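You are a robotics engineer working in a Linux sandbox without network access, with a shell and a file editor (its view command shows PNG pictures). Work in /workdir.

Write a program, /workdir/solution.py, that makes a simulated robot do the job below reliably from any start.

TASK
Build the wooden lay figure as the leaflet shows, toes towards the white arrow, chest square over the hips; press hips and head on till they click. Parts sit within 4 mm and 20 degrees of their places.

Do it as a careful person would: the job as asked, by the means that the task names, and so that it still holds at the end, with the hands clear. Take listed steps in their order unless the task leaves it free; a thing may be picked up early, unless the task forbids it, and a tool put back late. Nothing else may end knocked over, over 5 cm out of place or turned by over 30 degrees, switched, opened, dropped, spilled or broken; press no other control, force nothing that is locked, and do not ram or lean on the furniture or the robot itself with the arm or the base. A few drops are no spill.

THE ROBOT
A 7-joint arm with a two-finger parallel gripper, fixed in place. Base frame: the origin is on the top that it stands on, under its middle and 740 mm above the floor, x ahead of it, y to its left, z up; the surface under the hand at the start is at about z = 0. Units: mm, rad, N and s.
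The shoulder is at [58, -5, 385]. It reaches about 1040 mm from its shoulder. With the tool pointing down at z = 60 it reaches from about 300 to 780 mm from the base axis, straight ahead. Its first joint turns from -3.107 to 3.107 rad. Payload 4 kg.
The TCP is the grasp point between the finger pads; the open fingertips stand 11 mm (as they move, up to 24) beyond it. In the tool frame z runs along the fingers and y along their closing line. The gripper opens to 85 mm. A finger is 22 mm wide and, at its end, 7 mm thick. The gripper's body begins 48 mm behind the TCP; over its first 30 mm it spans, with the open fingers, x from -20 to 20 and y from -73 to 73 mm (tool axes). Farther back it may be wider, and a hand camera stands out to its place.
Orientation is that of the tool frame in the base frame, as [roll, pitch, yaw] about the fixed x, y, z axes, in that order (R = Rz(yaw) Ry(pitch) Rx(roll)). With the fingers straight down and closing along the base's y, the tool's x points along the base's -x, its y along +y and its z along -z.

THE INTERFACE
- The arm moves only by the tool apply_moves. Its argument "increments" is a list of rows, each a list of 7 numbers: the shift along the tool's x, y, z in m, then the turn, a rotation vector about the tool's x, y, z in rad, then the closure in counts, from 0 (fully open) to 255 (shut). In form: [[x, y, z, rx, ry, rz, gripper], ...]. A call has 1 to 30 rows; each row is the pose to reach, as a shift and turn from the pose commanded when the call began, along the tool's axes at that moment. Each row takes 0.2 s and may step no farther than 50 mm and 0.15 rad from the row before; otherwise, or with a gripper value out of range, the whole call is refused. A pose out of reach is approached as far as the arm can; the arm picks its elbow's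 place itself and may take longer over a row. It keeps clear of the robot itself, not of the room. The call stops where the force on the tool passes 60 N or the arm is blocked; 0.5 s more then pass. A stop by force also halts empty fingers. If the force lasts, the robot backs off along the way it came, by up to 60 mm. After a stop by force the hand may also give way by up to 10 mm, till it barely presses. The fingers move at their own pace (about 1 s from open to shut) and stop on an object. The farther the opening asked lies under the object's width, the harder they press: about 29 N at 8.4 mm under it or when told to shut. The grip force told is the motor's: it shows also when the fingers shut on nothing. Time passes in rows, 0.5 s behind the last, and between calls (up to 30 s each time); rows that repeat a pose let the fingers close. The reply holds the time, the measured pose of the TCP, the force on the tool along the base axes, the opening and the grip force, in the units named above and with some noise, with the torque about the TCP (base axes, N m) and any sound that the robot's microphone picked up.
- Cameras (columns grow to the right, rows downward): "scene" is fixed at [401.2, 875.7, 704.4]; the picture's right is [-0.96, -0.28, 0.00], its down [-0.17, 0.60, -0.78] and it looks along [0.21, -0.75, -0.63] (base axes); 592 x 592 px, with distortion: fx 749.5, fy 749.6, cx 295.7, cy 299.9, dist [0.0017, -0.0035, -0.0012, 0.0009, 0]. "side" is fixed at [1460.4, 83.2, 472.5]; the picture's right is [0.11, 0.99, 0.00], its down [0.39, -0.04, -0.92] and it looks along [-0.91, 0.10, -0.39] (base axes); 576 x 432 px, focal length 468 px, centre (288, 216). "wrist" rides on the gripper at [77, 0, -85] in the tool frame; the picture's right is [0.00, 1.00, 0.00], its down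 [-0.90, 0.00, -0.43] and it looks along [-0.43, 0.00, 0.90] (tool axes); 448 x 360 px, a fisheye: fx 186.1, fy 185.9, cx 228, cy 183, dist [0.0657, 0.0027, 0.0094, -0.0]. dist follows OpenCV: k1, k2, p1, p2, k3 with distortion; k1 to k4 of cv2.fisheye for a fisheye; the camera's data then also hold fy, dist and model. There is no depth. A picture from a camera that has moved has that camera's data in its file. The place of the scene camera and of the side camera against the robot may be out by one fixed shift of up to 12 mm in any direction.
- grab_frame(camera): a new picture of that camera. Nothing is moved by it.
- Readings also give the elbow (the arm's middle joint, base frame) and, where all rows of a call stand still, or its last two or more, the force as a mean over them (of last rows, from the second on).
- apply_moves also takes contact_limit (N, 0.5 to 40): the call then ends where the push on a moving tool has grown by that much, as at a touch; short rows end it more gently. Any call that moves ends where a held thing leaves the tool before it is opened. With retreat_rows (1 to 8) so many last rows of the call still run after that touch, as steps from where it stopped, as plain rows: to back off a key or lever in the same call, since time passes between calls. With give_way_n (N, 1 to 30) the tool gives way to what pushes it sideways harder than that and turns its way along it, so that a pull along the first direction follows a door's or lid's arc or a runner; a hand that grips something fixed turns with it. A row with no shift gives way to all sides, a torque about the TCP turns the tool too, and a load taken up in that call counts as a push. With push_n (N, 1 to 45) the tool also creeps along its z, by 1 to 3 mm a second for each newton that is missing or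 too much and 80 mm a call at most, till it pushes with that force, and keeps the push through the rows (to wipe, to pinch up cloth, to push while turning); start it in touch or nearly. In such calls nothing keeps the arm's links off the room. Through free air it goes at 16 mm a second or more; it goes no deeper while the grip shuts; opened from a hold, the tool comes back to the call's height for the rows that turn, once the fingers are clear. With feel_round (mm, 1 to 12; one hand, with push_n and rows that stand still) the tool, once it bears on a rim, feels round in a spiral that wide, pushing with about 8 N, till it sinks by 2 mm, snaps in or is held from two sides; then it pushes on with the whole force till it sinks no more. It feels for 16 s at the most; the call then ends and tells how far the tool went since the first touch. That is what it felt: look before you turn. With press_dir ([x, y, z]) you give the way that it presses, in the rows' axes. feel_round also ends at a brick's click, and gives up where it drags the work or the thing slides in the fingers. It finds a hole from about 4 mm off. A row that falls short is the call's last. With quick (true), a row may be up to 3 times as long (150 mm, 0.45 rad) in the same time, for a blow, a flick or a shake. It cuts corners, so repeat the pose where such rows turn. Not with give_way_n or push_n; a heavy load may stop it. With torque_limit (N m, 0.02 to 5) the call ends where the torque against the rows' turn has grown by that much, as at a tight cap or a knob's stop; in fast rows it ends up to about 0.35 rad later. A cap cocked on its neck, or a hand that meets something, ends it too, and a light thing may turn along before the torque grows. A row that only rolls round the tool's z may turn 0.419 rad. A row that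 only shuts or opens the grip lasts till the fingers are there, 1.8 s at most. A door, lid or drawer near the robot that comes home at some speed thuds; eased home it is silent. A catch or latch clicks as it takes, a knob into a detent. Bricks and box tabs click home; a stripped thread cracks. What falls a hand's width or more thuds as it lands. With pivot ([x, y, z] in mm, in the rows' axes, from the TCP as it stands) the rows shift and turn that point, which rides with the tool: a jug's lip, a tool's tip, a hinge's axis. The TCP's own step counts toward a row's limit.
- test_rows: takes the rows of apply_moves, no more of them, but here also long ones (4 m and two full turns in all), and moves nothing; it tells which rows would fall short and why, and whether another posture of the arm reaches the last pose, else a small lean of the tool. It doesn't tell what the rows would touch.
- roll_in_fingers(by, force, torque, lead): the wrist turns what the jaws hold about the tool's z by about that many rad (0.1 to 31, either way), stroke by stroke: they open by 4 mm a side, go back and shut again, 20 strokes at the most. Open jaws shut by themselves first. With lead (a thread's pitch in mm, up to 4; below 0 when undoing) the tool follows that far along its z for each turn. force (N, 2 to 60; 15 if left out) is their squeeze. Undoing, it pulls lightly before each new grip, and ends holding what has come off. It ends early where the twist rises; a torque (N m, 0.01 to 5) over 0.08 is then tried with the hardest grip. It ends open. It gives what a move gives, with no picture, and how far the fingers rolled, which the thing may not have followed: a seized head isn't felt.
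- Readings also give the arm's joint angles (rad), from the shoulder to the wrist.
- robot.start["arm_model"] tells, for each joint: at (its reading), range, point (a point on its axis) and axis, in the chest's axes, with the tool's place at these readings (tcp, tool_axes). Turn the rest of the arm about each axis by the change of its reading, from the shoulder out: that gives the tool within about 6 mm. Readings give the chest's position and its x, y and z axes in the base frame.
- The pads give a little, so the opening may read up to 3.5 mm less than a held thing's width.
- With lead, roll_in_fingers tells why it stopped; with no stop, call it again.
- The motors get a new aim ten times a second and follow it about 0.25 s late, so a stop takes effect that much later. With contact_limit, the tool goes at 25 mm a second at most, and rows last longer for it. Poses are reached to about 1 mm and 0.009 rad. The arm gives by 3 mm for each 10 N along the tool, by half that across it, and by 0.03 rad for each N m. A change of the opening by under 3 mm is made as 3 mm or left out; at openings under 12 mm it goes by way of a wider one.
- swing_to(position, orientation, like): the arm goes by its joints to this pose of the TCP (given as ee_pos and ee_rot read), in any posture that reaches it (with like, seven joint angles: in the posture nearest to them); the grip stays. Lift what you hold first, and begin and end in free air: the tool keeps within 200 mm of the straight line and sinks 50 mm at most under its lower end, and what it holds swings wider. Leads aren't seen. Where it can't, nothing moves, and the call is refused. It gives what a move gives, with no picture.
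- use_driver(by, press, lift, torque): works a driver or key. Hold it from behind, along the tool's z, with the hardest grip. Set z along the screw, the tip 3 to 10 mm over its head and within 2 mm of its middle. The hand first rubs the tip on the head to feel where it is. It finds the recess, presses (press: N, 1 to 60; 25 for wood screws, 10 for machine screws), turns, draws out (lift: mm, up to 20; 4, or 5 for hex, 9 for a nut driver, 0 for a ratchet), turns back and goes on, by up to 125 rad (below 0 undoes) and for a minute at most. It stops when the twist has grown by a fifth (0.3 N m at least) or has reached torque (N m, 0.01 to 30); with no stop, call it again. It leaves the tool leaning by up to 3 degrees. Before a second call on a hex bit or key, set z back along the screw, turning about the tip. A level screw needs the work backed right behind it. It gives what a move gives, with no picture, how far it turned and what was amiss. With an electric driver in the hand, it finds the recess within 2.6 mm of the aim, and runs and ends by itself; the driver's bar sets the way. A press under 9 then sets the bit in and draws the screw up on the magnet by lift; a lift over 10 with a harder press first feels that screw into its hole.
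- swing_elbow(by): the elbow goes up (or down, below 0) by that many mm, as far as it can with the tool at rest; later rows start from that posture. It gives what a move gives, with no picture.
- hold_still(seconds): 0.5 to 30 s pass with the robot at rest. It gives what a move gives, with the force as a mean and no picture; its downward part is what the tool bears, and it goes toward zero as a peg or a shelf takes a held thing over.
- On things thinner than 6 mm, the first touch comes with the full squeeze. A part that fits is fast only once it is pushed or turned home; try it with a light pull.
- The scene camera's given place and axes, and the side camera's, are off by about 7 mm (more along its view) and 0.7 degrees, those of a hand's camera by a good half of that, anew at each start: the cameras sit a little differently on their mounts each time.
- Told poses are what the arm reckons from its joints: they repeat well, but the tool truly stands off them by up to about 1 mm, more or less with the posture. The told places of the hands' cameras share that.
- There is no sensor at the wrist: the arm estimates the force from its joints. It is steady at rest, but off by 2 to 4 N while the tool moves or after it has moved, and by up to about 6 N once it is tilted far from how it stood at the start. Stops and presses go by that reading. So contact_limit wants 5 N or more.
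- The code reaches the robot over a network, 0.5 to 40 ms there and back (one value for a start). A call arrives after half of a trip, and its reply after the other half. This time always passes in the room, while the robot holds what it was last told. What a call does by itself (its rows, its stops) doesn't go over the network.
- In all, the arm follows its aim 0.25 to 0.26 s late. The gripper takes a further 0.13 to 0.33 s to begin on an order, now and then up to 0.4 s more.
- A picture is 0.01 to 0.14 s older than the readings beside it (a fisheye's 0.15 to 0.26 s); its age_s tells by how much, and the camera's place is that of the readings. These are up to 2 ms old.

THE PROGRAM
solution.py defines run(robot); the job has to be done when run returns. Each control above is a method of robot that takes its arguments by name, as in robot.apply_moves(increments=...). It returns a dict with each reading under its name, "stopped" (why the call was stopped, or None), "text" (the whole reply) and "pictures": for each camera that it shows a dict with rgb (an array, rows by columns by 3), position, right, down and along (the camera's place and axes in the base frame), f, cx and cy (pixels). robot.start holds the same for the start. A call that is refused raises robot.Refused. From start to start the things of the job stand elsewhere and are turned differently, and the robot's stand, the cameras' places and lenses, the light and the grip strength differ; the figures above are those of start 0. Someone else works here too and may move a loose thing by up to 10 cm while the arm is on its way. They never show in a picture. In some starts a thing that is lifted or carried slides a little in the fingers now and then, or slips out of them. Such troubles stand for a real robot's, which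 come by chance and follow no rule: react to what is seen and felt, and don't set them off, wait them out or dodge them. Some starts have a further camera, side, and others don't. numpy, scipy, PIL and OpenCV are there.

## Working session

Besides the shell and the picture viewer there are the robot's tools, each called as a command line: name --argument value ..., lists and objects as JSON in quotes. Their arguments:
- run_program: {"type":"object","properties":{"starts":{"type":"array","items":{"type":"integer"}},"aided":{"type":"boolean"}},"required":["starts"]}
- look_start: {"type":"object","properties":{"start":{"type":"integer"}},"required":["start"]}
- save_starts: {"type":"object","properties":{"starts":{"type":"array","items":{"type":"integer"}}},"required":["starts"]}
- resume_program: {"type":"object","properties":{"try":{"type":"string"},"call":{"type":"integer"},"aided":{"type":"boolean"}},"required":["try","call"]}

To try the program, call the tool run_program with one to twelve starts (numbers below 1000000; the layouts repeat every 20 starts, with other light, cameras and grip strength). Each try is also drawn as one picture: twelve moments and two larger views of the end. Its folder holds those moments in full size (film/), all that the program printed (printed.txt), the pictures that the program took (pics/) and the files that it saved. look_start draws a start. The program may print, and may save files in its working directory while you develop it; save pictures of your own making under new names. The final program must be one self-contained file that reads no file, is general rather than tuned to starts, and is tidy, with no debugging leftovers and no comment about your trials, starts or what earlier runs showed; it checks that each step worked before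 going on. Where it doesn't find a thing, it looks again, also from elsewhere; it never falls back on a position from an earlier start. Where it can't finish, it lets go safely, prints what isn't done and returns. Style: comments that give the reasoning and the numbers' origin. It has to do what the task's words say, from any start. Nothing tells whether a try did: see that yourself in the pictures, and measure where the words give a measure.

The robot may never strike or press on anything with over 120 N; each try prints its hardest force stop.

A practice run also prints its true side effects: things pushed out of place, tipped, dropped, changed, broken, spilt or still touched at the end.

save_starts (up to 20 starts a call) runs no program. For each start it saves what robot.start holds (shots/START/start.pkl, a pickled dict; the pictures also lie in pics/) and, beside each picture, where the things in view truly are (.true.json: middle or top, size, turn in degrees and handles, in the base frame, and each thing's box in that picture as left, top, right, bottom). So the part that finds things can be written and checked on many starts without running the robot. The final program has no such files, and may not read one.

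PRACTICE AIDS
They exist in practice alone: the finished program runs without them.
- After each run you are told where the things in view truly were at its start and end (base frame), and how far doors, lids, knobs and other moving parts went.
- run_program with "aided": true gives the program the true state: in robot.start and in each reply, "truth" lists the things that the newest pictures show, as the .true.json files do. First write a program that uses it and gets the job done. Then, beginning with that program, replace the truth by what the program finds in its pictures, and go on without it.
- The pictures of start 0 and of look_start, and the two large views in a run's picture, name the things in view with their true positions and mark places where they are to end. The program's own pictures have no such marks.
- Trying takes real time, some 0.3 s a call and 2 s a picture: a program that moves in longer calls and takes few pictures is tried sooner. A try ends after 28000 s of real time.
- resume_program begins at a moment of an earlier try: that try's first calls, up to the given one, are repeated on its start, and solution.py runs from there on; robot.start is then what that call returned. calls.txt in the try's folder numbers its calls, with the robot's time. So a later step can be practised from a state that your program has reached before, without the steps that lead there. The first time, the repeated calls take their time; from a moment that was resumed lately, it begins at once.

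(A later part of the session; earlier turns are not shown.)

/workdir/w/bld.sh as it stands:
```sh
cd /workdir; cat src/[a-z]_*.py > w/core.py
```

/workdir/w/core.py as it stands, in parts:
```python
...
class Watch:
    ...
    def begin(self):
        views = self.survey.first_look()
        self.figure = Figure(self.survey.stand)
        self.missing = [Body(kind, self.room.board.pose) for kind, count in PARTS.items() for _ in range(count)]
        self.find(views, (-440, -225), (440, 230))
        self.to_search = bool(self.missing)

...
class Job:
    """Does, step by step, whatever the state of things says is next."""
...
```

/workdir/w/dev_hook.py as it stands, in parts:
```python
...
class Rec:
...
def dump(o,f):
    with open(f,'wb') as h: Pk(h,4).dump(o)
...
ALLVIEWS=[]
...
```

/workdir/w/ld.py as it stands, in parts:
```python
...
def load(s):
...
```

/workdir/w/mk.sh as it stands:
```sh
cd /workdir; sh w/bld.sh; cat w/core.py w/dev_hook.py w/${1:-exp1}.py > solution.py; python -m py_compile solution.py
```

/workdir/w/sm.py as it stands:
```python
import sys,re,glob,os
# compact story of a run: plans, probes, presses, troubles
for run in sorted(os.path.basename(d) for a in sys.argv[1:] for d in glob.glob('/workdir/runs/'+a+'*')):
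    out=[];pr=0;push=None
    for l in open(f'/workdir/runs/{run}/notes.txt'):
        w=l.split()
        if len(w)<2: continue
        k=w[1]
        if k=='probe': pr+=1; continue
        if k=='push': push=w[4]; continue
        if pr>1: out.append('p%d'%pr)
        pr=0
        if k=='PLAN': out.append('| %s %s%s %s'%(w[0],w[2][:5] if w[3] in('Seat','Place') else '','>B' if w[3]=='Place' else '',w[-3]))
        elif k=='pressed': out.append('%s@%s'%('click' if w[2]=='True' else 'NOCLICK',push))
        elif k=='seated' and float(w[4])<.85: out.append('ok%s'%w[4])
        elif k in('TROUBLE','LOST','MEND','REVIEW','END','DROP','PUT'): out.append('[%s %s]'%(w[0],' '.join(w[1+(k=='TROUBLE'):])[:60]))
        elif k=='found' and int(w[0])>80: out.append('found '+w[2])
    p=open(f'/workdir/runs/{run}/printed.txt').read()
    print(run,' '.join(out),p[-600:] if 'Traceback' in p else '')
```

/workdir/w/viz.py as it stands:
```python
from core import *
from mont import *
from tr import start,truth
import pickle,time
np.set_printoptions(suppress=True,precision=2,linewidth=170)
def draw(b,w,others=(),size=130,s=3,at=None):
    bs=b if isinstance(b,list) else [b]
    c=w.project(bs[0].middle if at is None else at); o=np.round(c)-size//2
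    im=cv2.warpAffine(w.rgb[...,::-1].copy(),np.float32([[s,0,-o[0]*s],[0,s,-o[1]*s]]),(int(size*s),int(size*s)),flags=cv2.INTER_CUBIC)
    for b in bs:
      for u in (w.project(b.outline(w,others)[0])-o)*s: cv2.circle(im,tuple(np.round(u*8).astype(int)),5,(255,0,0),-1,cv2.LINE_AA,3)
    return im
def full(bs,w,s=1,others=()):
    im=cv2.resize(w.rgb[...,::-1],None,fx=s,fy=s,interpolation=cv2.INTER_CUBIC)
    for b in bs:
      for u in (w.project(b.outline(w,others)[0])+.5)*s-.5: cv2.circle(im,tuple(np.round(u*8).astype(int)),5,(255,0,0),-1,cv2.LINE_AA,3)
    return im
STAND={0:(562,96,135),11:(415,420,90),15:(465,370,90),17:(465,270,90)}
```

```bash
cd /workdir/w; ls ../runs | tail -20; python sm.py 015 | cut -c1-1500; cat ld.py; ls ../runs/015*41*/
```

```text
008_start39
009_start30
009_start39
010_start30
011_start30
011_start39
012_start30
013_start30
014_start0
014_start1
014_start22
014_start27
014_start30
014_start39
015_start40
015_start41
015_start43
015_start44
015_start47
015_start48
015_start40 | 63 shin L22,22 | 114 shin>B L8,7 | 148 shin L29,29 | 196 thigh L0,0 | 250 thigh L7,7 | 300 hips>B L30,36 | 329 hips L46,52 click@8.7 | 388 ball L0,0 | 439 chest L1,0 | 490 arm>B L2,1 | 520 arm L58,30 | 572 arm>B L5,1 | 601 arm L58,30 | 655 head L31,67 click@1.7 [738 REVIEW 5] [738 END] 
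015_start41 | 62 shin L30,30 | 111 shin L22,22 | 161 thigh L7,7 | 215 thigh L15,14 | 267 hips>B L3,6 | 294 hips L46,52 click@9.6 | 352 ball L0,0 | 407 chest L0,0 | 457 arm>B L6,6 | 487 arm L58,30 | 539 arm L9,7 | 586 arm L9,7 | 635 arm L9,7 | 682 arm L17,14 | 729 arm L9,7 p6 | 791 arm L9,7 | 838 arm L9,7 p3 | 898 arm L9,7 | 953 arm L9,7 [1004 MEND chest 0.0 -3.74 False] | 1004  L0,0 | 1031 arm L9,7 p3 | 1102 arm L9,7 | 1149 arm L9,7 p6 [1244 MEND chest 0.0 -4.23 False] | 1244  L0,0 | 1271 arm L9,7 | 1320 arm L9,7 | 1374 arm L9,7 | 1421 arm L9,7 | 1470 arm L9,7 | 1519 arm L9,7 | 1566 arm L9,7 | 1615 arm L9,7 ok0.4 [1686 REVIEW 5] [1686 LOST arm] [1708 REVIEW 5] found arm [1726 MEND chest 0.0 -27.22 False] | 1726  L0,0 | 1755 head>B L26,29 | 1785 head>B L14,14 | 1814 head>B L8,8 | 1843 head>B L8,8 | 1870 head>B L6,6 [1874 LOST head] [1874 something has been moved] 
015_start43 | 61 shin L22,22 | 113 shin>B L7,7 | 142 shin L22,22 | 191 thigh L7,7 | 241 thigh L8,7 | 291 hips>B L22,11 | 319 hips L46,52 click@11.2 | 376 ball L0,0 | 429 chest L0,0 | 479 arm>B L1,1 | 509 arm L58,30 | 565 arm L9,7 p7 [638 MEND chest 0.0 -10.32 False] | 638  L0,0 | 665 arm L9,7 | 712 arm L9,7 | 761 arm L9,7 p3 | 831 arm L9,7 | 878 arm L9,7 | 925 arm L9,7 | 972 arm L9,7 | 1021 arm L9,7 | 1070 arm L9,7 | 1119 arm L9,7 p3 | 1179 arm L9,7 | 1226 arm L9,7 | 1273 arm L9,7 p3 | 1345 arm L9,7 p3 | 1400 arm L9,7 p3 | 1472 arm L9,7 | 1519 arm L9,7 | 1568 arm L9,7 | 1617 arm L9,7 | 1666 arm L9,7 p3 | 1735 arm L9,7 | 1782 arm L9,7 p3 | 1835 arm L9,7 p3 [1907 MEND chest 0.0 -3.5 False] | 1907  L0,0 | 1920 arm L9,7 | 1967 arm L9,7 p3 | 2040 arm L9,7 | 2087 arm L9,7 | 2142 arm L9,7 p3 | 2197 arm L9,7 p3 | 2269 arm L9,7 | 2316 arm L9,7 p6 | 2380 arm L9,7 | 2429 arm L9,7 p3 | 2484 arm L9,7 | 2533 arm L9,7 | 2582 arm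 L9,7 | 2631 arm L17,14 | 2680 arm L9,7 p3 [2749 MEND arm 0.0 -9.21 False] | 2749  L17,17 | 2776 arm L17,14 [2789 the arm does not lie as was thought] 
015_start44 [81 REVIEW 4] found arm | 168 shin>B L24,24 | 198 shin L50,37 | 253 shin L14,14 | 303 thigh L7,7 | 353 thigh L21,22 | 403 hips L38,60 click@11.3 | 465 ball L25,29 | 518 chest L1,0 | 569 head>B L2,6 | 598 head>B L8,8 | 625 head>B L0,0 | 652 head>B L8,8 | 683 head>B L0,0 [699 the head does not lie as was thought] | 699 head>B L8,14 | 726 head>B L0,0 | 754 head>B L0,0 | 781 head>B L0,0 [789 LOST head] [789 something has been moved] found head | 807 head>B L0,6 [826 the head does not lie as was thought] | 826 head>B L0,0 | 854 head>B L8,8 | 884 head>B L0,0 | 911 head>B L8,8 | 947 head>B L38,37 [948 there is no clear way for the arm] | 948 head>B L8,8 | 978 head>B L0,0 [992 the head does not lie as was thought] | 992 head>B L16,23 | 1020 head>B L15,15 | 1047 head>B L23,23 | 1074 head>B L8,8 | 1107 head>B L7,7 | 1134 head>B L6,6 | 1167 head>B L0,0 | 1199 head>B L0,0 | 1229 head>B L7,7 | 1257 head>B L23,23 | 1287 head>B L0,0 | 1316 head>B L7,7 | 1350 head>B L6,6 | 1379 head>B L0,0 | 1408 head>B L0,0 | 1438 head>B L6,6 | 1465 head>B L8,8 [1486 the fingers did not get hold of the head] | 1486 head>B L3,6 [1503 the head does not lie as was thought] 
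015_start47 [82 REVIEW 4] found chest | 100 shin L30,30 | 151 shin L22,22 | 203 thigh L1,82 ok0.75 | 258 thigh L7,7 ok0.81 | 311 hips>B L18,6 | 339 hips L46,52 click@10.5 ok0.82 | 398 head>B L34,30 | 434 arm>B L1,1 [456 there is no clear way for the arm] [458 PUT arm Place 0.19] [458 there is no clear way for the arm] [460 PUT arm Place 0.2] [460 there is no clear way for the arm] [462 PUT arm Place 0.24] [462 there is no clear way for the arm] [464 PUT arm Place 0.27] [464 there is no clear way for the arm] [466 PUT arm Place 0.39] [466 there is no clear way for the arm] [468 PUT arm Place 0.32] | 476 arm>B L1,1 | 507 chest>B L22,22 | 539 chest>B L22,22 | 568 chest>B L14,14 | 597 chest>B L7,7 | 625 chest>B L14,14 | 652 chest>B L14,14 | 679 chest>B L0,0 | 706 chest>B L7,7 | 737 chest>B L14,14 | 764 chest>B L0,0 | 792 chest>B L0,0 | 822 chest>B L7,7 | 850 chest>B L0,0 | 877 chest>B L22,22 [891 LOST arm] [891 the chest does not lie as was thought] found arm | 905 chest>B L0,0 | 933 chest>B L7,7 | 960 chest>B L7,7 | 988 chest>B L30,30 | 1016 chest>B L30,30 | 1043 chest>B L7,7 | 1070 chest>B L0,0 | 1101 chest>B L7,7 | 1128 chest>B L7,7 | 1156 chest>B L14,14 | 1184 chest>B L7,7 | 1213 chest>B L52,27 | 1245 chest>B L12,12 | 1273 chest>B L32,32 | 1301 chest>B L50,29 | 1333 chest>B L22,22 | 1367 chest>B L7,7 | 1396 chest>B L14,14 | 1423 chest>B L14,14 | 1453 chest>B L14,14 | 1484 chest>B L7,7 | 1511 chest>B L22,22 | 1540 chest>B L0,0 | 1570 chest>B L22,22 | 1601 chest>B L14,14 | 1632
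015_start48 | 61 shin L29,30 | 111 shin L22,22 | 167 thigh L2,82 ok0.8 | 220 thigh L0,0 | 273 hips>B L21,8 | 302 hips L61,37 click@5.4 | 367 ball L1,7 | 416 chest L0,0 | 468 arm>B L8,8 | 500 arm L58,30 | 554 arm>B L23,23 [578 there is no clear way for the arm] [580 PUT arm Place 0.38] | 588 arm>B L1,1 [610 a swing ended early (the held thing left the tool; the comma] [612 LOST arm] [612 the arm slipped out of the fingers] found arm | 626 arm>B L0,1 | 659 arm L58,30 | 713 head L2,74 [730 the head does not lie as was thought] | 730 head L6,74 click@4.2 [818 REVIEW 5] [818 END] 
from viz import *
import glob
def load(s):
    f=sorted(glob.glob(f'/workdir/runs/*_start{s}/log.pkl'))[0]
    L=pickle.load(open(f,'rb')); m=Mounting(); m.error=L['E']
    V=[View(p,m,w) for n,c,p,w in L['pics'] if c=='wrist']
    T={}
    for l in L['log']:
        for t in l[4] or []: T[(t['name'],tuple(t['centre']))]=t
    return V,L,list(T.values())
calls.txt
ck1004.pkl
ck1031.pkl
ck1102.pkl
ck111.pkl
ck1149.pkl
ck1244.pkl
ck1271.pkl
ck1320.pkl
ck1374.pkl
ck1421.pkl
ck1470.pkl
ck1519.pkl
ck1566.pkl
ck161.pkl
ck1615.pkl
ck1664.pkl
ck1686.pkl
ck1726.pkl
ck1755.pkl
ck1785.pkl
ck1814.pkl
ck1843.pkl
ck1870.pkl
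ck215.pkl
ck267.pkl
ck294.pkl
ck352.pkl
ck407.pkl
ck457.pkl
ck487.pkl
ck539.pkl
ck586.pkl
ck62.pkl
ck635.pkl
ck682.pkl
ck729.pkl
ck791.pkl
ck838.pkl
ck898.pkl
ck953.pkl
film
film.png
log.pkl
notes.txt
pics
printed.txt
solution.py
```

View /workdir/shots/1/pics/000_scene.png

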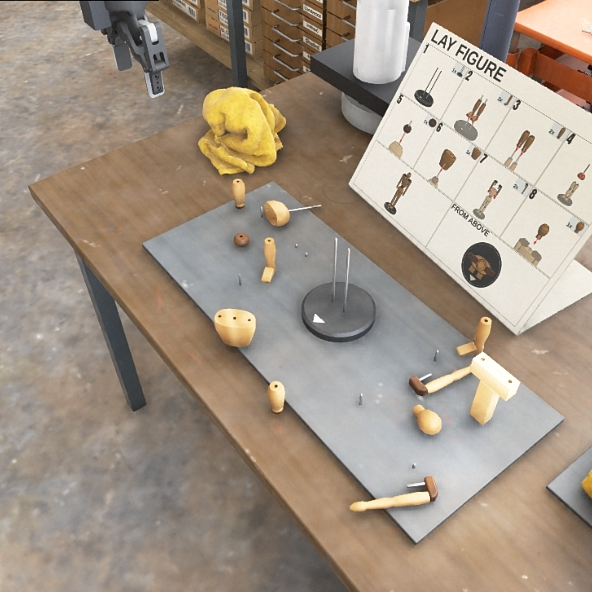

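```bash
cd /workdir; ls shots | tr '\n' ' '; ls shots/1 shots/1/pics; python - <<'E'
import json,glob,numpy as np
for s in range(20):
    T={}
    for f in glob.glob(f'/workdir/shots/{s}/pics/*.true.json'):
        d=json.load(open(f))
        for t in (d if isinstance(d,list) else d.get('things',d)):
            T[(t['name'],tuple(t.get('centre',t.get('top',[0]))))]=t
    if s==0: print(list(T.values())[0])
    print(s,' '.join('%s:%d/%d'%(k[0].split()[-1][:5],np.hypot(*k[1][:2]),k[1][2]) for k in sorted(T) if len(k[1])==3))
E
```

```text
0 1 10 11 12 13 14 15 16 17 18 19 2 3 4 5 6 7 8 9 shots/1:
pics
start.pkl

shots/1/pics:
000_scene.json
000_scene.png
000_scene.true.json
000_side.json
000_side.png
000_side.true.json
000_wrist.json
000_wrist.png
000_wrist.true.json
{'name': 'figure shin', 'centre': [659.0, -14.0, 40.0], 'size': [18.0, 39.0, 62.0], 'yaw': 5.0, 'tilt': 0, 'foot_top_z': [9.0, 71.0], 'box': [288, 239, 302, 279]}
0 arm:602/15 arm:671/6 chest:692/34 head:479/14 hips:877/15 shin:384/40 shin:659/40 thigh:502/37 thigh:731/37 ball:712/17 leafl:399/133 t-shi:860/32
1 arm:693/15 arm:874/15 chest:691/34 head:769/21 hips:400/16 shin:650/40 shin:551/40 stand:594/80 thigh:446/37 thigh:775/28 ball:513/17 board:610/55 t-shi:329/32
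2 arm:707/15 arm:864/6 chest:725/34 head:844/21 hips:542/19 shin:445/40 shin:400/40 stand:594/80 thigh:642/37 thigh:460/37 ball:586/12 board:610/55 leafl:407/133
3 arm:733/15 arm:742/16 chest:670/34 head:792/22 hips:633/16 shin:424/31 shin:427/40 stand:594/80 thigh:521/37 thigh:380/37 ball:503/17 board:610/55 leafl:412/133
4 arm:602/13 arm:621/20 chest:662/34 head:477/12 hips:733/19 shin:300/9 shin:703/40 stand:570/80 thigh:422/37 thigh:819/37 ball:860/17 board:586/55 leafl:422/133
5 arm:317/14 arm:555/15 chest:671/34 head:442/21 hips:794/15 shin:563/40 shin:742/40 stand:562/80 thigh:585/37 thigh:789/37 ball:869/17 board:577/55 leafl:439/133
6 arm:605/15 arm:802/6 chest:682/34 head:717/21 hips:347/15 shin:606/40 shin:739/40 stand:537/80 thigh:397/37 thigh:728/28 ball:575/17 board:555/55 leafl:383/133
7 arm:762/15 arm:739/15 chest:670/34 head:776/21 hips:685/11 shin:489/40 shin:444/40 stand:594/80 thigh:600/37 thigh:652/10 ball:564/8 board:610/55 leafl:448/133
8 arm:645/15 arm:697/15 chest:685/34 head:747/21 hips:350/17 shin:475/40 shin:606/40 stand:537/80 thigh:702/37 thigh:649/10 ball:485/17 board:555/55 leafl:393/133
9 arm:645/15 arm:749/14 chest:670/34 head:788/13 hips:602/16 shin:521/40 shin:443/40 stand:537/80 thigh:632/37 thigh:532/37 ball:469/17 board:555/55 t-shi:372/32
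10 arm:692/15 arm:853/6 chest:647/34 head:832/21 hips:434/19 shin:707/40 shin:690/9 stand:594/80 thigh:560/37 thigh:815/28 ball:585/17 board:610/55 leafl:406/133
11 arm:750/14 arm:734/15 chest:723/34 head:857/21 hips:445/19 shin:404/9 shin:597/40 thigh:537/37 thigh:381/37 ball:513/17 t-shi:268/32
12 arm:638/13 arm:673/6 chest:684/34 head:514/12 hips:667/15 shin:298/9 shin:780/40 stand:570/80 thigh:641/37 thigh:733/37 ball:758/17 board:586/55 leafl:439/133 t-shi:860/32
13 arm:346/14 arm:623/11 chest:655/34 head:480/12 hips:600/23 shin:560/40 shin:676/40 stand:570/80 thigh:688/37 thigh:754/37 ball:874/8 board:586/55 leafl:426/133
14 arm:576/15 arm:599/15 chest:589/34 head:814/12 hips:540/19 shin:393/40 shin:572/40 stand:524/80 thigh:502/37 thigh:440/37 ball:400/17 board:540/55
15 arm:692/15 arm:921/14 chest:727/34 head:848/21 hips:420/14 shin:471/40 shin:384/40 thigh:659/37 thigh:660/28 ball:584/17 t-shi:329/32
16 arm:733/6 arm:789/15 chest:675/34 head:791/21 hips:660/14 shin:737/40 shin:601/40 stand:594/80 thigh:765/37 thigh:604/37 ball:550/17 board:610/55
17 arm:730/15 arm:802/15 chest:640/34 head:763/21 hips:636/15 shin:707/40 shin:682/9 thigh:445/37 thigh:445/28 ball:482/17 t-shi:372/32
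18 arm:439/15 arm:513/15 chest:736/34 head:564/13 hips:854/14 shin:465/40 shin:776/40 stand:570/80 thigh:660/37 thigh:730/37 ball:796/17 board:586/55 leafl:510/133
19 arm:605/15 arm:657/6 chest:700/34 head:536/21 hips:760/14 shin:570/40 shin:756/40 stand:570/80 thigh:671/28 thigh:700/37 ball:739/17 t-shi:342/16 t-shi:353/37 board:586/55 board:346/3
```

```bash
cd /workdir; cat > w/exp3.py <<'E'
def run(robot):
    t=time.time()
    robot=Rec(robot); job=Job(robot)
    try:
        job.watch.begin()
        job.watch.survey.views=[]; dump(job,'ck%d.pkl'%robot.n)
    except Exception: traceback.print_exc()
    finally:
        dump(dict(job=job,log=robot.log,views=ALLVIEWS),'log.pkl'); print(round(time.time()-t),round(robot.t),[b.kind for b in job.watch.missing])
E
sh w/mk.sh exp3; cat w/tru.py; cat w/ed.py
```

```text
from lg import *
D=L(sys.argv[1]); names=sys.argv[2].split(','); last=None
for n,name,k,r in D['log']:
    if int(sys.argv[3])<=n<=int(sys.argv[4]) and name=='grab_frame':
        s='; '.join('%s %s y%d t%d'%(t['name'][7:],[int(x) for x in t['centre']],t['yaw'],t['tilt']) for t in r['truth'] if any(w in t['name'] for w in names) and 'lay' not in t['name'])
        if s!=last: print(n,s)
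        last=s
def sub(f,a,b,n=1):
    f='/workdir/src/'+f
    s=open(f).read(); assert s.count(a)==n,(f,a,s.count(a)); open(f,'w').write(s.replace(a,b))
def cut(f,a,b,new):
    f='/workdir/src/'+f
    s=open(f).read(); assert s.count(a)==1,(f,a,s.count(a)); i=s.index(a); j=s.index(b,i+1) if b else len(s); open(f,'w').write(s[:i]+new+s[j:])
```

run_program --starts '[25,26,29,31,52,33,34,35,36,37,38]' --aided true

```text
start 25: the program ran to its end; ended at 95 s after 60 calls; force stops 0; side effects: none; picture: runs/016_start25/film.png
truly, at the start (base frame, mm): figure shin middle [741.0, -51.0, 40.0], turned 150.0 degrees; figure thigh middle [762.0, -208.0, 37.0], turned -37.0 degrees; figure shin middle [544.0, 146.0, 40.0], turned 42.0 degrees; figure thigh middle [572.0, -125.0, 37.0], turned 101.0 degrees; figure waist ball middle [862.0, -114.0, 17.0], turned 59.0 degrees; figure chest middle [663.0, 109.0, 34.0], turned -167.0 degrees; figure arm middle [261.0, 180.0, 14.0], turned 40.0 degrees; figure arm middle [505.0, 231.0, 15.0], turned -132.0 degrees; figure hips middle [747.0, -271.0, 15.0], turned 71.0 degrees; figure head middle [383.0, 221.0, 21.0], turned 128.0 degrees; lay figure board middle [576.0, 39.0, 55.0], turned 135.0 degrees; figure stand middle [562.0, 25.0, 80.0], turned 135.0 degrees
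truly, at the end (base frame, mm): figure shin middle [741.0, -51.0, 40.0], turned 150.0 degrees; figure thigh middle [762.0, -208.0, 37.0], turned -37.0 degrees; figure shin middle [544.0, 146.0, 40.0], turned 42.0 degrees; figure thigh middle [572.0, -125.0, 37.0], turned 101.0 degrees; figure waist ball middle [862.0, -114.0, 17.0], turned 59.0 degrees; figure chest middle [663.0, 109.0, 34.0], turned -167.0 degrees; figure arm middle [261.0, 180.0, 14.0], turned 40.0 degrees; figure arm middle [505.0, 231.0, 15.0], turned -132.0 degrees; figure hips middle [747.0, -271.0, 15.0], turned 71.0 degrees; figure head middle [383.0, 221.0, 21.0], turned 128.0 degrees; lay figure board middle [576.0, 39.0, 55.0], turned 135.0 degrees; figure stand middle [562.0, 25.0, 80.0], turned 135.0 degrees; folded yellow t-shirt middle [120.0, 262.0, 37.0], turned 136.0 degrees; folded yellow t-shirt middle [116.0, 252.0, 16.0], turned 134.0 degrees; shirt board middle [120.0, 255.0, 3.0], turned 135.0 degrees
134 64 []

start 26: the program ran to its end; ended at 88 s after 61 calls; force stops 0; side effects: none; picture: runs/016_start26/film.png
truly, at the start (base frame, mm): figure shin middle [606.0, 30.0, 40.0], turned 130.0 degrees; figure thigh middle [379.0, 120.0, 37.0], turned 79.0 degrees; figure shin middle [614.0, 412.0, 40.0], turned 88.0 degrees; figure thigh middle [633.0, 360.0, 28.0], turned -148.0 degrees; figure waist ball middle [574.0, -45.0, 17.0], turned -155.0 degrees; figure chest middle [617.0, 291.0, 34.0], turned -52.0 degrees; figure arm middle [657.0, 461.0, 6.0], turned -159.0 degrees; figure arm middle [382.0, 470.0, 15.0], turned -19.0 degrees; figure hips middle [347.0, 2.0, 15.0], turned -168.0 degrees; figure head middle [533.0, 480.0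, 21.0], turned -65.0 degrees; figure stand middle [465.0, 270.0, 80.0], turned 90.0 degrees; lay figure board middle [485.0, 270.0, 55.0], turned 90.0 degrees; lay figure leaflet middle [196.0, 330.0, 133.0], turned 100.0 degrees
truly, at the end (base frame, mm): figure shin middle [606.0, 30.0, 40.0], turned 130.0 degrees; figure thigh middle [379.0, 120.0, 37.0], turned 79.0 degrees; figure shin middle [614.0, 412.0, 40.0], turned 88.0 degrees; figure thigh middle [633.0, 360.0, 28.0], turned -148.0 degrees; figure waist ball middle [574.0, -45.0, 17.0], turned -155.0 degrees; figure chest middle [617.0, 291.0, 34.0], turned -52.0 degrees; figure arm middle [657.0, 461.0, 6.0], turned -159.0 degrees; figure arm middle [382.0, 470.0, 15.0], turned -19.0 degrees; figure hips middle [347.0, 2.0, 15.0], turned -168.0 degrees; figure head middle [533.0, 480.0, 21.0], turned -65.0 degrees; folded yellow t-shirt middle [320.0, 750.0, 37.0], turned 91.0 degrees; lay figure board middle [485.0, 270.0, 55.0], turned 90.0 degrees; folded yellow t-shirt middle [310.0, 746.0, 16.0], turned 89.0 degrees; shirt board middle [315.0, 745.0, 3.0], turned 90.0 degrees; figure stand middle [465.0, 270.0, 80.0], turned 90.0 degrees
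156 60 []

start 29: the program ran to its end; ended at 98 s after 63 calls; force stops 0; side effects: none; picture: runs/016_start29/film.png
truly, at the start (base frame, mm): figure shin middle [438.0, 69.0, 40.0], turned -63.0 degrees; figure thigh middle [517.0, 128.0, 37.0], turned 162.0 degrees; figure shin middle [361.0, 377.0, 40.0], turned 81.0 degrees; figure thigh middle [476.0, 416.0, 37.0], turned -53.0 degrees; figure waist ball middle [469.0, -6.0, 17.0], turned -114.0 degrees; figure chest middle [604.0, 290.0, 34.0], turned 116.0 degrees; figure arm middle [436.0, 476.0, 15.0], turned 96.0 degrees; figure arm middle [616.0, 426.0, 14.0], turned -36.0 degrees; figure hips middle [602.0, 18.0, 16.0], turned 92.0 degrees; figure head middle [496.0, 613.0, 13.0], turned 73.0 degrees; yellow t-shirt middle [314.0, -201.0, 32.0], its own corners (two of the hem, then the upper outer ends) [[300.0, -116.0, 2.0], [318.0, -193.0, 1.0], [216.0, -249.0, 1.0], [388.0, -144.0, 1.0]], the middle of its top edge [286.0, -291.0, 2.0], 21% lying open; figure stand middle [465.0, 270.0, 80.0], turned 90.0 degrees; lay figure board middle [485.0, 270.0, 55.0], turned 90.0 degrees
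truly, at the end (base frame, mm): figure shin middle [438.0, 69.0, 40.0], turned -63.0 degrees; figure thigh middle [517.0, 128.0, 37.0], turned 162.0 degrees; figure shin middle [361.0, 377.0, 40.0], turned 81.0 degrees; figure thigh middle [476.0, 416.0, 37.0], turned -53.0 degrees; figure waist ball middle [469.0, -6.0, 17.0], turned -114.0 degrees; figure chest middle [604.0, 290.0, 34.0], turned 116.0 degrees; figure arm middle [436.0, 476.0, 15.0], turned 96.0 degrees; figure arm middle [616.0, 426.0, 14.0], turned -36.0 degrees; figure hips middle [602.0, 18.0, 16.0], turned 92.0 degrees; figure head middle [496.0, 613.0, 13.0], turned 73.0 degrees; folded yellow t-shirt middle [320.0, 750.0, 37.0], turned 91.0 degrees; lay figure board middle [485.0, 270.0, 55.0], turned 90.0 degrees; folded yellow t-shirt middle [310.0, 746.0, 16.0], turned 89.0 degrees; shirt board middle [315.0, 745.0, 3.0], turned 90.0 degrees; figure stand middle [465.0, 270.0, 80.0], turned 90.0 degrees; lay figure leaflet middle [180.0, 386.0, 133.0], turned 102.0 degrees
153 65 []

start 31: the program ran to its end; ended at 108 s after 65 calls; force stops 0; side effects: none; picture: runs/016_start31/film.png
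truly, at the start (base frame, mm): figure shin middle [556.0, 218.0, 40.0], turned -78.0 degrees; figure thigh middle [367.0, 105.0, 37.0], turned -31.0 degrees; figure shin middle [268.0, 303.0, 9.0], turned -2.0 degrees; figure thigh middle [312.0, 438.0, 37.0], turned 124.0 degrees; figure waist ball middle [499.0, 122.0, 17.0], turned -85.0 degrees; figure chest middle [529.0, 493.0, 34.0], turned 177.0 degrees; figure arm middle [394.0, 620.0, 15.0], turned -41.0 degrees; figure arm middle [327.0, 675.0, 14.0], turned -45.0 degrees; figure hips middle [355.0, 269.0, 19.0], turned 107.0 degrees; figure head middle [486.0, 707.0, 21.0], turned -28.0 degrees; lay figure leaflet middle [115.0, 479.0, 133.0], turned 92.0 degrees; figure stand middle [415.0, 420.0, 80.0], turned 90.0 degrees; lay figure board middle [435.0, 420.0, 55.0], turned 90.0 degrees
truly, at the end (base frame, mm): figure shin middle [556.0, 218.0, 40.0], turned -78.0 degrees; figure thigh middle [367.0, 105.0, 37.0], turned -31.0 degrees; figure shin middle [268.0, 303.0, 9.0], turned -2.0 degrees; figure thigh middle [312.0, 438.0, 37.0], turned 124.0 degrees; figure waist ball middle [499.0, 122.0, 17.0], turned -85.0 degrees; figure chest middle [529.0, 493.0, 34.0], turned 177.0 degrees; figure arm middle [394.0, 620.0, 15.0], turned -41.0 degrees; figure arm middle [327.0, 675.0, 14.0], turned -45.0 degrees; figure hips middle [355.0, 269.0, 19.0], turned 107.0 degrees; figure head middle [486.0, 707.0, 21.0], turned -28.0 degrees; lay figure board middle [435.0, 420.0, 55.0], turned 90.0 degrees; figure stand middle [415.0, 420.0, 80.0], turned 90.0 degrees; folded yellow t-shirt middle [270.0, 900.0, 37.0], turned 91.0 degrees; folded yellow t-shirt middle [260.0, 896.0, 16.0], turned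 89.0 degrees; shirt board middle [265.0, 895.0, 3.0], turned 90.0 degrees
148 70 []

start 52: the program ran to its end; ended at 92 s after 61 calls; force stops 0; side effects: none; picture: runs/016_start52/film.png
truly, at the start (base frame, mm): figure shin middle [780.0, 35.0, 40.0], turned -115.0 degrees; figure thigh middle [733.0, -5.0, 37.0], turned 69.0 degrees; figure shin middle [220.0, 202.0, 9.0], turned -126.0 degrees; figure thigh middle [641.0, -6.0, 37.0], turned 83.0 degrees; figure waist ball middle [756.0, -66.0, 17.0], turned 83.0 degrees; figure chest middle [656.0, 194.0, 34.0], turned -42.0 degrees; figure arm middle [477.0, 424.0, 13.0], turned 176.0 degrees; figure arm middle [598.0, 310.0, 6.0], turned -131.0 degrees; figure hips middle [650.0, -154.0, 15.0], turned 35.0 degrees; figure head middle [343.0, 384.0, 12.0], turned 10.0 degrees; lay figure leaflet middle [417.0, -138.0, 133.0], turned 134.0 degrees; yellow t-shirt middle [789.0, -344.0, 32.0], its own corners (two of the hem, then the upper outer ends) [[718.0, -294.0, 2.0], [786.0, -335.0, 1.0], [753.0, -448.0, 1.0], [801.0, -251.0, 1.0]], the middle of its top edge [832.0, -427.0, 2.0], 21% lying open
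truly, at the end (base frame, mm): figure shin middle [780.0, 35.0, 40.0], turned -115.0 degrees; figure thigh middle [733.0, -5.0, 37.0], turned 69.0 degrees; figure shin middle [220.0, 202.0, 9.0], turned -126.0 degrees; figure thigh middle [641.0, -6.0, 37.0], turned 83.0 degrees; figure waist ball middle [756.0, -66.0, 17.0], turned 83.0 degrees; figure chest middle [656.0, 194.0, 34.0], turned -42.0 degrees; figure arm middle [477.0, 424.0, 13.0], turned 176.0 degrees; figure arm middle [598.0, 310.0, 6.0], turned -131.0 degrees; figure hips middle [650.0, -154.0, 15.0], turned 35.0 degrees; figure head middle [343.0, 384.0, 12.0], turned 10.0 degrees; lay figure board middle [576.0, 110.0, 55.0], turned 135.0 degrees; figure stand middle [562.0, 95.0, 80.0], turned 135.0 degrees; folded yellow t-shirt middle [121.0, 332.0, 37.0], turned 136.0 degrees; folded yellow t-shirt middle [116.0, 322.0, 16.0], turned 134.0 degrees; shirt board middle [120.0, 325.0, 3.0], turned 135.0 degrees
151 64 ['hips', 'arm']

start 33: the program ran to its end; ended at 94 s after 62 calls; force stops 0; side effects: none; picture: runs/016_start33/film.png
truly, at the start (base frame, mm): figure shin middle [663.0, -134.0, 40.0], turned 1.0 degrees; figure thigh middle [742.0, -136.0, 37.0], turned -162.0 degrees; figure shin middle [560.0, -23.0, 40.0], turned 122.0 degrees; figure thigh middle [685.0, 65.0, 37.0], turned -122.0 degrees; figure waist ball middle [872.0, -71.0, 8.0], turned -20.0 degrees; figure chest middle [614.0, 229.0, 34.0], turned 102.0 degrees; figure arm middle [267.0, 221.0, 14.0], turned 104.0 degrees; figure arm middle [513.0, 354.0, 11.0], turned -113.0 degrees; figure hips middle [597.0, -63.0, 23.0], turned -140.0 degrees; figure head middle [319.0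, 359.0, 12.0], turned 87.0 degrees; lay figure leaflet middle [395.0, -160.0, 133.0], turned 119.0 degrees
truly, at the end (base frame, mm): figure shin middle [663.0, -134.0, 40.0], turned 1.0 degrees; figure thigh middle [742.0, -136.0, 37.0], turned -162.0 degrees; figure shin middle [560.0, -23.0, 40.0], turned 122.0 degrees; figure thigh middle [685.0, 65.0, 37.0], turned -122.0 degrees; figure waist ball middle [872.0, -71.0, 8.0], turned -20.0 degrees; figure chest middle [614.0, 229.0, 34.0], turned 102.0 degrees; figure arm middle [267.0, 221.0, 14.0], turned 104.0 degrees; figure arm middle [513.0, 354.0, 11.0], turned -113.0 degrees; figure hips middle [597.0, -63.0, 23.0], turned -140.0 degrees; figure head middle [319.0, 359.0, 12.0], turned 87.0 degrees; lay figure board middle [576.0, 110.0, 55.0], turned 135.0 degrees; figure stand middle [562.0, 96.0, 80.0], turned 135.0 degrees; folded yellow t-shirt middle [120.0, 332.0, 37.0], turned 136.0 degrees; folded yellow t-shirt middle [116.0, 322.0, 16.0], turned 134.0 degrees; shirt board middle [120.0, 325.0, 3.0], turned 135.0 degrees
155 65 []

start 34: the program ran to its end; ended at 88 s after 61 calls; force stops 0; side effects: none; picture: runs/016_start34/film.png
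truly, at the start (base frame, mm): figure shin middle [385.0, 80.0, 40.0], turned 63.0 degrees; figure thigh middle [412.0, 155.0, 37.0], turned -102.0 degrees; figure shin middle [390.0, 419.0, 40.0], turned 61.0 degrees; figure thigh middle [326.0, 383.0, 37.0], turned -137.0 degrees; figure waist ball middle [400.0, 17.0, 17.0], turned -99.0 degrees; figure chest middle [542.0, 231.0, 34.0], turned -21.0 degrees; figure arm middle [299.0, 493.0, 15.0], turned 5.0 degrees; figure arm middle [366.0, 475.0, 15.0], turned 72.0 degrees; figure hips middle [528.0, 114.0, 19.0], turned 7.0 degrees; figure head middle [474.0, 662.0, 12.0], turned -3.0 degrees; figure stand middle [415.0, 320.0, 80.0], turned 90.0 degrees; lay figure board middle [435.0, 320.0, 55.0], turned 90.0 degrees; lay figure leaflet middle [141.0, 376.0, 133.0], turned 92.0 degrees
truly, at the end (base frame, mm): figure shin middle [385.0, 80.0, 40.0], turned 63.0 degrees; figure thigh middle [412.0, 155.0, 37.0], turned -102.0 degrees; figure shin middle [390.0, 419.0, 40.0], turned 61.0 degrees; figure thigh middle [326.0, 383.0, 37.0], turned -137.0 degrees; figure waist ball middle [400.0, 17.0, 17.0], turned -99.0 degrees; figure chest middle [542.0, 231.0, 34.0], turned -21.0 degrees; figure arm middle [299.0, 493.0, 15.0], turned 5.0 degrees; figure arm middle [366.0, 475.0, 15.0], turned 72.0 degrees; figure hips middle [528.0, 114.0, 19.0], turned 7.0 degrees; figure head middle [474.0, 662.0, 12.0], turned -3.0 degrees; folded yellow t-shirt middle [270.0, 800.0, 37.0], turned 91.0 degrees; folded yellow t-shirt middle [260.0, 796.0, 16.0], turned 89.0 degrees; lay figure board middle [435.0, 320.0, 55.0], turned 90.0 degrees; shirt board middle [265.0, 795.0, 3.0], turned 90.0 degrees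; figure stand middle [415.0, 320.0, 80.0], turned 90.0 degrees
138 61 []

start 35: the program ran to its end; ended at 90 s after 62 calls; force stops 0; side effects: none; picture: runs/016_start35/film.png
truly, at the start (base frame, mm): figure shin middle [363.0, 128.0, 40.0], turned 71.0 degrees; figure thigh middle [645.0, 141.0, 28.0], turned -83.0 degrees; figure shin middle [362.0, 302.0, 40.0], turned -127.0 degrees; figure thigh middle [455.0, 477.0, 37.0], turned 118.0 degrees; figure waist ball middle [579.0, 79.0, 17.0], turned -115.0 degrees; figure chest middle [617.0, 385.0, 34.0], turned -26.0 degrees; figure arm middle [601.0, 699.0, 14.0], turned -32.0 degrees; figure arm middle [397.0, 568.0, 15.0], turned 56.0 degrees; figure hips middle [371.0, 198.0, 14.0], turned 97.0 degrees; figure head middle [520.0, 671.0, 21.0], turned 3.0 degrees; figure stand middle [465.0, 370.0, 80.0], turned 90.0 degrees; lay figure board middle [485.0, 370.0, 55.0], turned 90.0 degrees; yellow t-shirt middle [314.0, -101.0, 32.0], its own corners (two of the hem, then the upper outer ends) [[300.0, -16.0, 2.0], [318.0, -93.0, 1.0], [216.0, -149.0, 1.0], [388.0, -44.0, 1.0]], the middle of its top edge [287.0, -191.0, 2.0], 21% lying open
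truly, at the end (base frame, mm): figure shin middle [363.0, 128.0, 40.0], turned 71.0 degrees; figure thigh middle [645.0, 141.0, 28.0], turned -83.0 degrees; figure shin middle [362.0, 302.0, 40.0], turned -127.0 degrees; figure thigh middle [455.0, 477.0, 37.0], turned 118.0 degrees; figure waist ball middle [579.0, 79.0, 17.0], turned -115.0 degrees; figure chest middle [617.0, 385.0, 34.0], turned -26.0 degrees; figure arm middle [601.0, 699.0, 14.0], turned -32.0 degrees; figure arm middle [397.0, 568.0, 15.0], turned 56.0 degrees; figure hips middle [371.0, 198.0, 14.0], turned 97.0 degrees; figure head middle [520.0, 671.0, 21.0], turned 3.0 degrees; lay figure board middle [485.0, 370.0, 55.0], turned 90.0 degrees; figure stand middle [465.0, 370.0, 80.0], turned 90.0 degrees; folded yellow t-shirt middle [320.0, 850.0, 37.0], turned 91.0 degrees; folded yellow t-shirt middle [310.0, 846.0, 16.0], turned 89.0 degrees; shirt board middle [315.0, 845.0, 3.0], turned 90.0 degrees
116 64 []

start 36: the program ran to its end; ended at 105 s after 65 calls; force stops 0; side effects: none; picture: runs/016_start36/film.png
truly, at the start (base frame, mm): figure shin middle [583.0, 146.0, 40.0], turned -36.0 degrees; figure thigh middle [602.0, 57.0, 37.0], turned 163.0 degrees; figure shin middle [528.0, 515.0, 40.0], turned -155.0 degrees; figure thigh middle [586.0, 492.0, 37.0], turned -65.0 degrees; figure waist ball middle [530.0, 147.0, 17.0], turned -103.0 degrees; figure chest middle [585.0, 338.0, 34.0], turned -174.0 degrees; figure arm middle [308.0, 666.0, 6.0], turned -6.0 degrees; figure arm middle [401.0, 680.0, 15.0], turned 16.0 degrees; figure hips middle [620.0, 229.0, 14.0], turned -107.0 degrees; figure head middle [475.0, 633.0, 21.0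], turned 147.0 degrees; lay figure leaflet middle [181.0, 363.0, 133.0], turned 100.0 degrees; figure stand middle [465.0, 370.0, 80.0], turned 90.0 degrees; lay figure board middle [485.0, 370.0, 55.0], turned 90.0 degrees
truly, at the end (base frame, mm): figure shin middle [583.0, 146.0, 40.0], turned -36.0 degrees; figure thigh middle [602.0, 57.0, 37.0], turned 163.0 degrees; figure shin middle [528.0, 515.0, 40.0], turned -155.0 degrees; figure thigh middle [586.0, 492.0, 37.0], turned -65.0 degrees; figure waist ball middle [530.0, 147.0, 17.0], turned -103.0 degrees; figure chest middle [585.0, 338.0, 34.0], turned -174.0 degrees; figure arm middle [308.0, 666.0, 6.0], turned -6.0 degrees; figure arm middle [401.0, 680.0, 15.0], turned 16.0 degrees; figure hips middle [620.0, 229.0, 14.0], turned -107.0 degrees; figure head middle [475.0, 633.0, 21.0], turned 147.0 degrees; lay figure board middle [485.0, 370.0, 55.0], turned 90.0 degrees; figure stand middle [465.0, 370.0, 80.0], turned 90.0 degrees; folded yellow t-shirt middle [320.0, 850.0, 37.0], turned 91.0 degrees; folded yellow t-shirt middle [310.0, 846.0, 16.0], turned 89.0 degrees; shirt board middle [315.0, 845.0, 3.0], turned 90.0 degrees
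143 70 []

start 37: the program ran to its end; ended at 94 s after 62 calls; force stops 0; side effects: none; picture: runs/016_start37/film.png
truly, at the start (base frame, mm): figure shin middle [679.0, 69.0, 9.0], turned 2.0 degrees; figure thigh middle [434.0, -102.0, 28.0], turned -100.0 degrees; figure shin middle [588.0, 393.0, 40.0], turned 86.0 degrees; figure thigh middle [356.0, 267.0, 37.0], turned 81.0 degrees; figure waist ball middle [482.0, -28.0, 17.0], turned 174.0 degrees; figure chest middle [600.0, 224.0, 34.0], turned -104.0 degrees; figure arm middle [580.0, 444.0, 15.0], turned -121.0 degrees; figure arm middle [622.0, 507.0, 15.0], turned -164.0 degrees; figure hips middle [636.0, 23.0, 15.0], turned 52.0 degrees; figure head middle [496.0, 581.0, 21.0], turned 27.0 degrees; yellow t-shirt middle [314.0, -201.0, 32.0], its own corners (two of the hem, then the upper outer ends) [[300.0, -116.0, 2.0], [318.0, -193.0, 1.0], [216.0, -249.0, 1.0], [388.0, -144.0, 1.0]], the middle of its top edge [286.0, -291.0, 2.0], 21% lying open
truly, at the end (base frame, mm): figure shin middle [679.0, 69.0, 9.0], turned 2.0 degrees; figure thigh middle [434.0, -102.0, 28.0], turned -100.0 degrees; figure shin middle [588.0, 393.0, 40.0], turned 86.0 degrees; figure thigh middle [356.0, 267.0, 37.0], turned 81.0 degrees; figure waist ball middle [482.0, -28.0, 17.0], turned 174.0 degrees; figure chest middle [600.0, 224.0, 34.0], turned -104.0 degrees; figure arm middle [580.0, 444.0, 15.0], turned -121.0 degrees; figure arm middle [622.0, 507.0, 15.0], turned -164.0 degrees; figure hips middle [636.0, 23.0, 15.0], turned 52.0 degrees; figure head middle [496.0, 581.0, 21.0], turned 27.0 degrees; folded yellow t-shirt middle [320.0, 750.0, 37.0], turned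 91.0 degrees; lay figure board middle [485.0, 270.0, 55.0], turned 90.0 degrees; folded yellow t-shirt middle [310.0, 746.0, 16.0], turned 89.0 degrees; shirt board middle [315.0, 745.0, 3.0], turned 90.0 degrees; figure stand middle [465.0, 270.0, 80.0], turned 90.0 degrees
141 62 []

start 38: the program ran to its end; ended at 96 s after 62 calls; force stops 0; side effects: none; picture: runs/016_start38/film.png
truly, at the start (base frame, mm): figure shin middle [774.0, 61.0, 40.0], turned 130.0 degrees; figure thigh middle [730.0, -3.0, 37.0], turned -100.0 degrees; figure shin middle [444.0, 141.0, 40.0], turned -104.0 degrees; figure thigh middle [660.0, 24.0, 37.0], turned 16.0 degrees; figure waist ball middle [795.0, -57.0, 17.0], turned -176.0 degrees; figure chest middle [721.0, 155.0, 34.0], turned 23.0 degrees; figure arm middle [450.0, 247.0, 15.0], turned -158.0 degrees; figure arm middle [394.0, 194.0, 15.0], turned 97.0 degrees; figure hips middle [851.0, 81.0, 14.0], turned 112.0 degrees; figure head middle [366.0, 429.0, 13.0], turned -63.0 degrees; lay figure leaflet middle [488.0, -150.0, 133.0], turned 135.0 degrees; yellow t-shirt middle [789.0, -344.0, 32.0], its own corners (two of the hem, then the upper outer ends) [[718.0, -294.0, 2.0], [786.0, -335.0, 1.0], [753.0, -448.0, 1.0], [801.0, -251.0, 1.0]], the middle of its top edge [832.0, -427.0, 2.0], 21% lying open; figure stand middle [562.0, 95.0, 80.0], turned 135.0 degrees
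truly, at the end (base frame, mm): figure shin middle [774.0, 61.0, 40.0], turned 130.0 degrees; figure thigh middle [730.0, -3.0, 37.0], turned -100.0 degrees; figure shin middle [444.0, 141.0, 40.0], turned -104.0 degrees; figure thigh middle [660.0, 24.0, 37.0], turned 16.0 degrees; figure waist ball middle [795.0, -57.0, 17.0], turned -176.0 degrees; figure chest middle [721.0, 155.0, 34.0], turned 23.0 degrees; figure arm middle [450.0, 247.0, 15.0], turned -158.0 degrees; figure arm middle [394.0, 194.0, 15.0], turned 97.0 degrees; figure hips middle [851.0, 81.0, 14.0], turned 112.0 degrees; figure head middle [366.0, 429.0, 13.0], turned -63.0 degrees; lay figure board middle [576.0, 110.0, 55.0], turned 135.0 degrees; figure stand middle [562.0, 95.0, 80.0], turned 135.0 degrees; folded yellow t-shirt middle [121.0, 332.0, 37.0], turned 136.0 degrees; folded yellow t-shirt middle [116.0, 322.0, 16.0], turned 134.0 degrees; shirt board middle [120.0, 325.0, 3.0], turned 135.0 degrees
141 62 []
```

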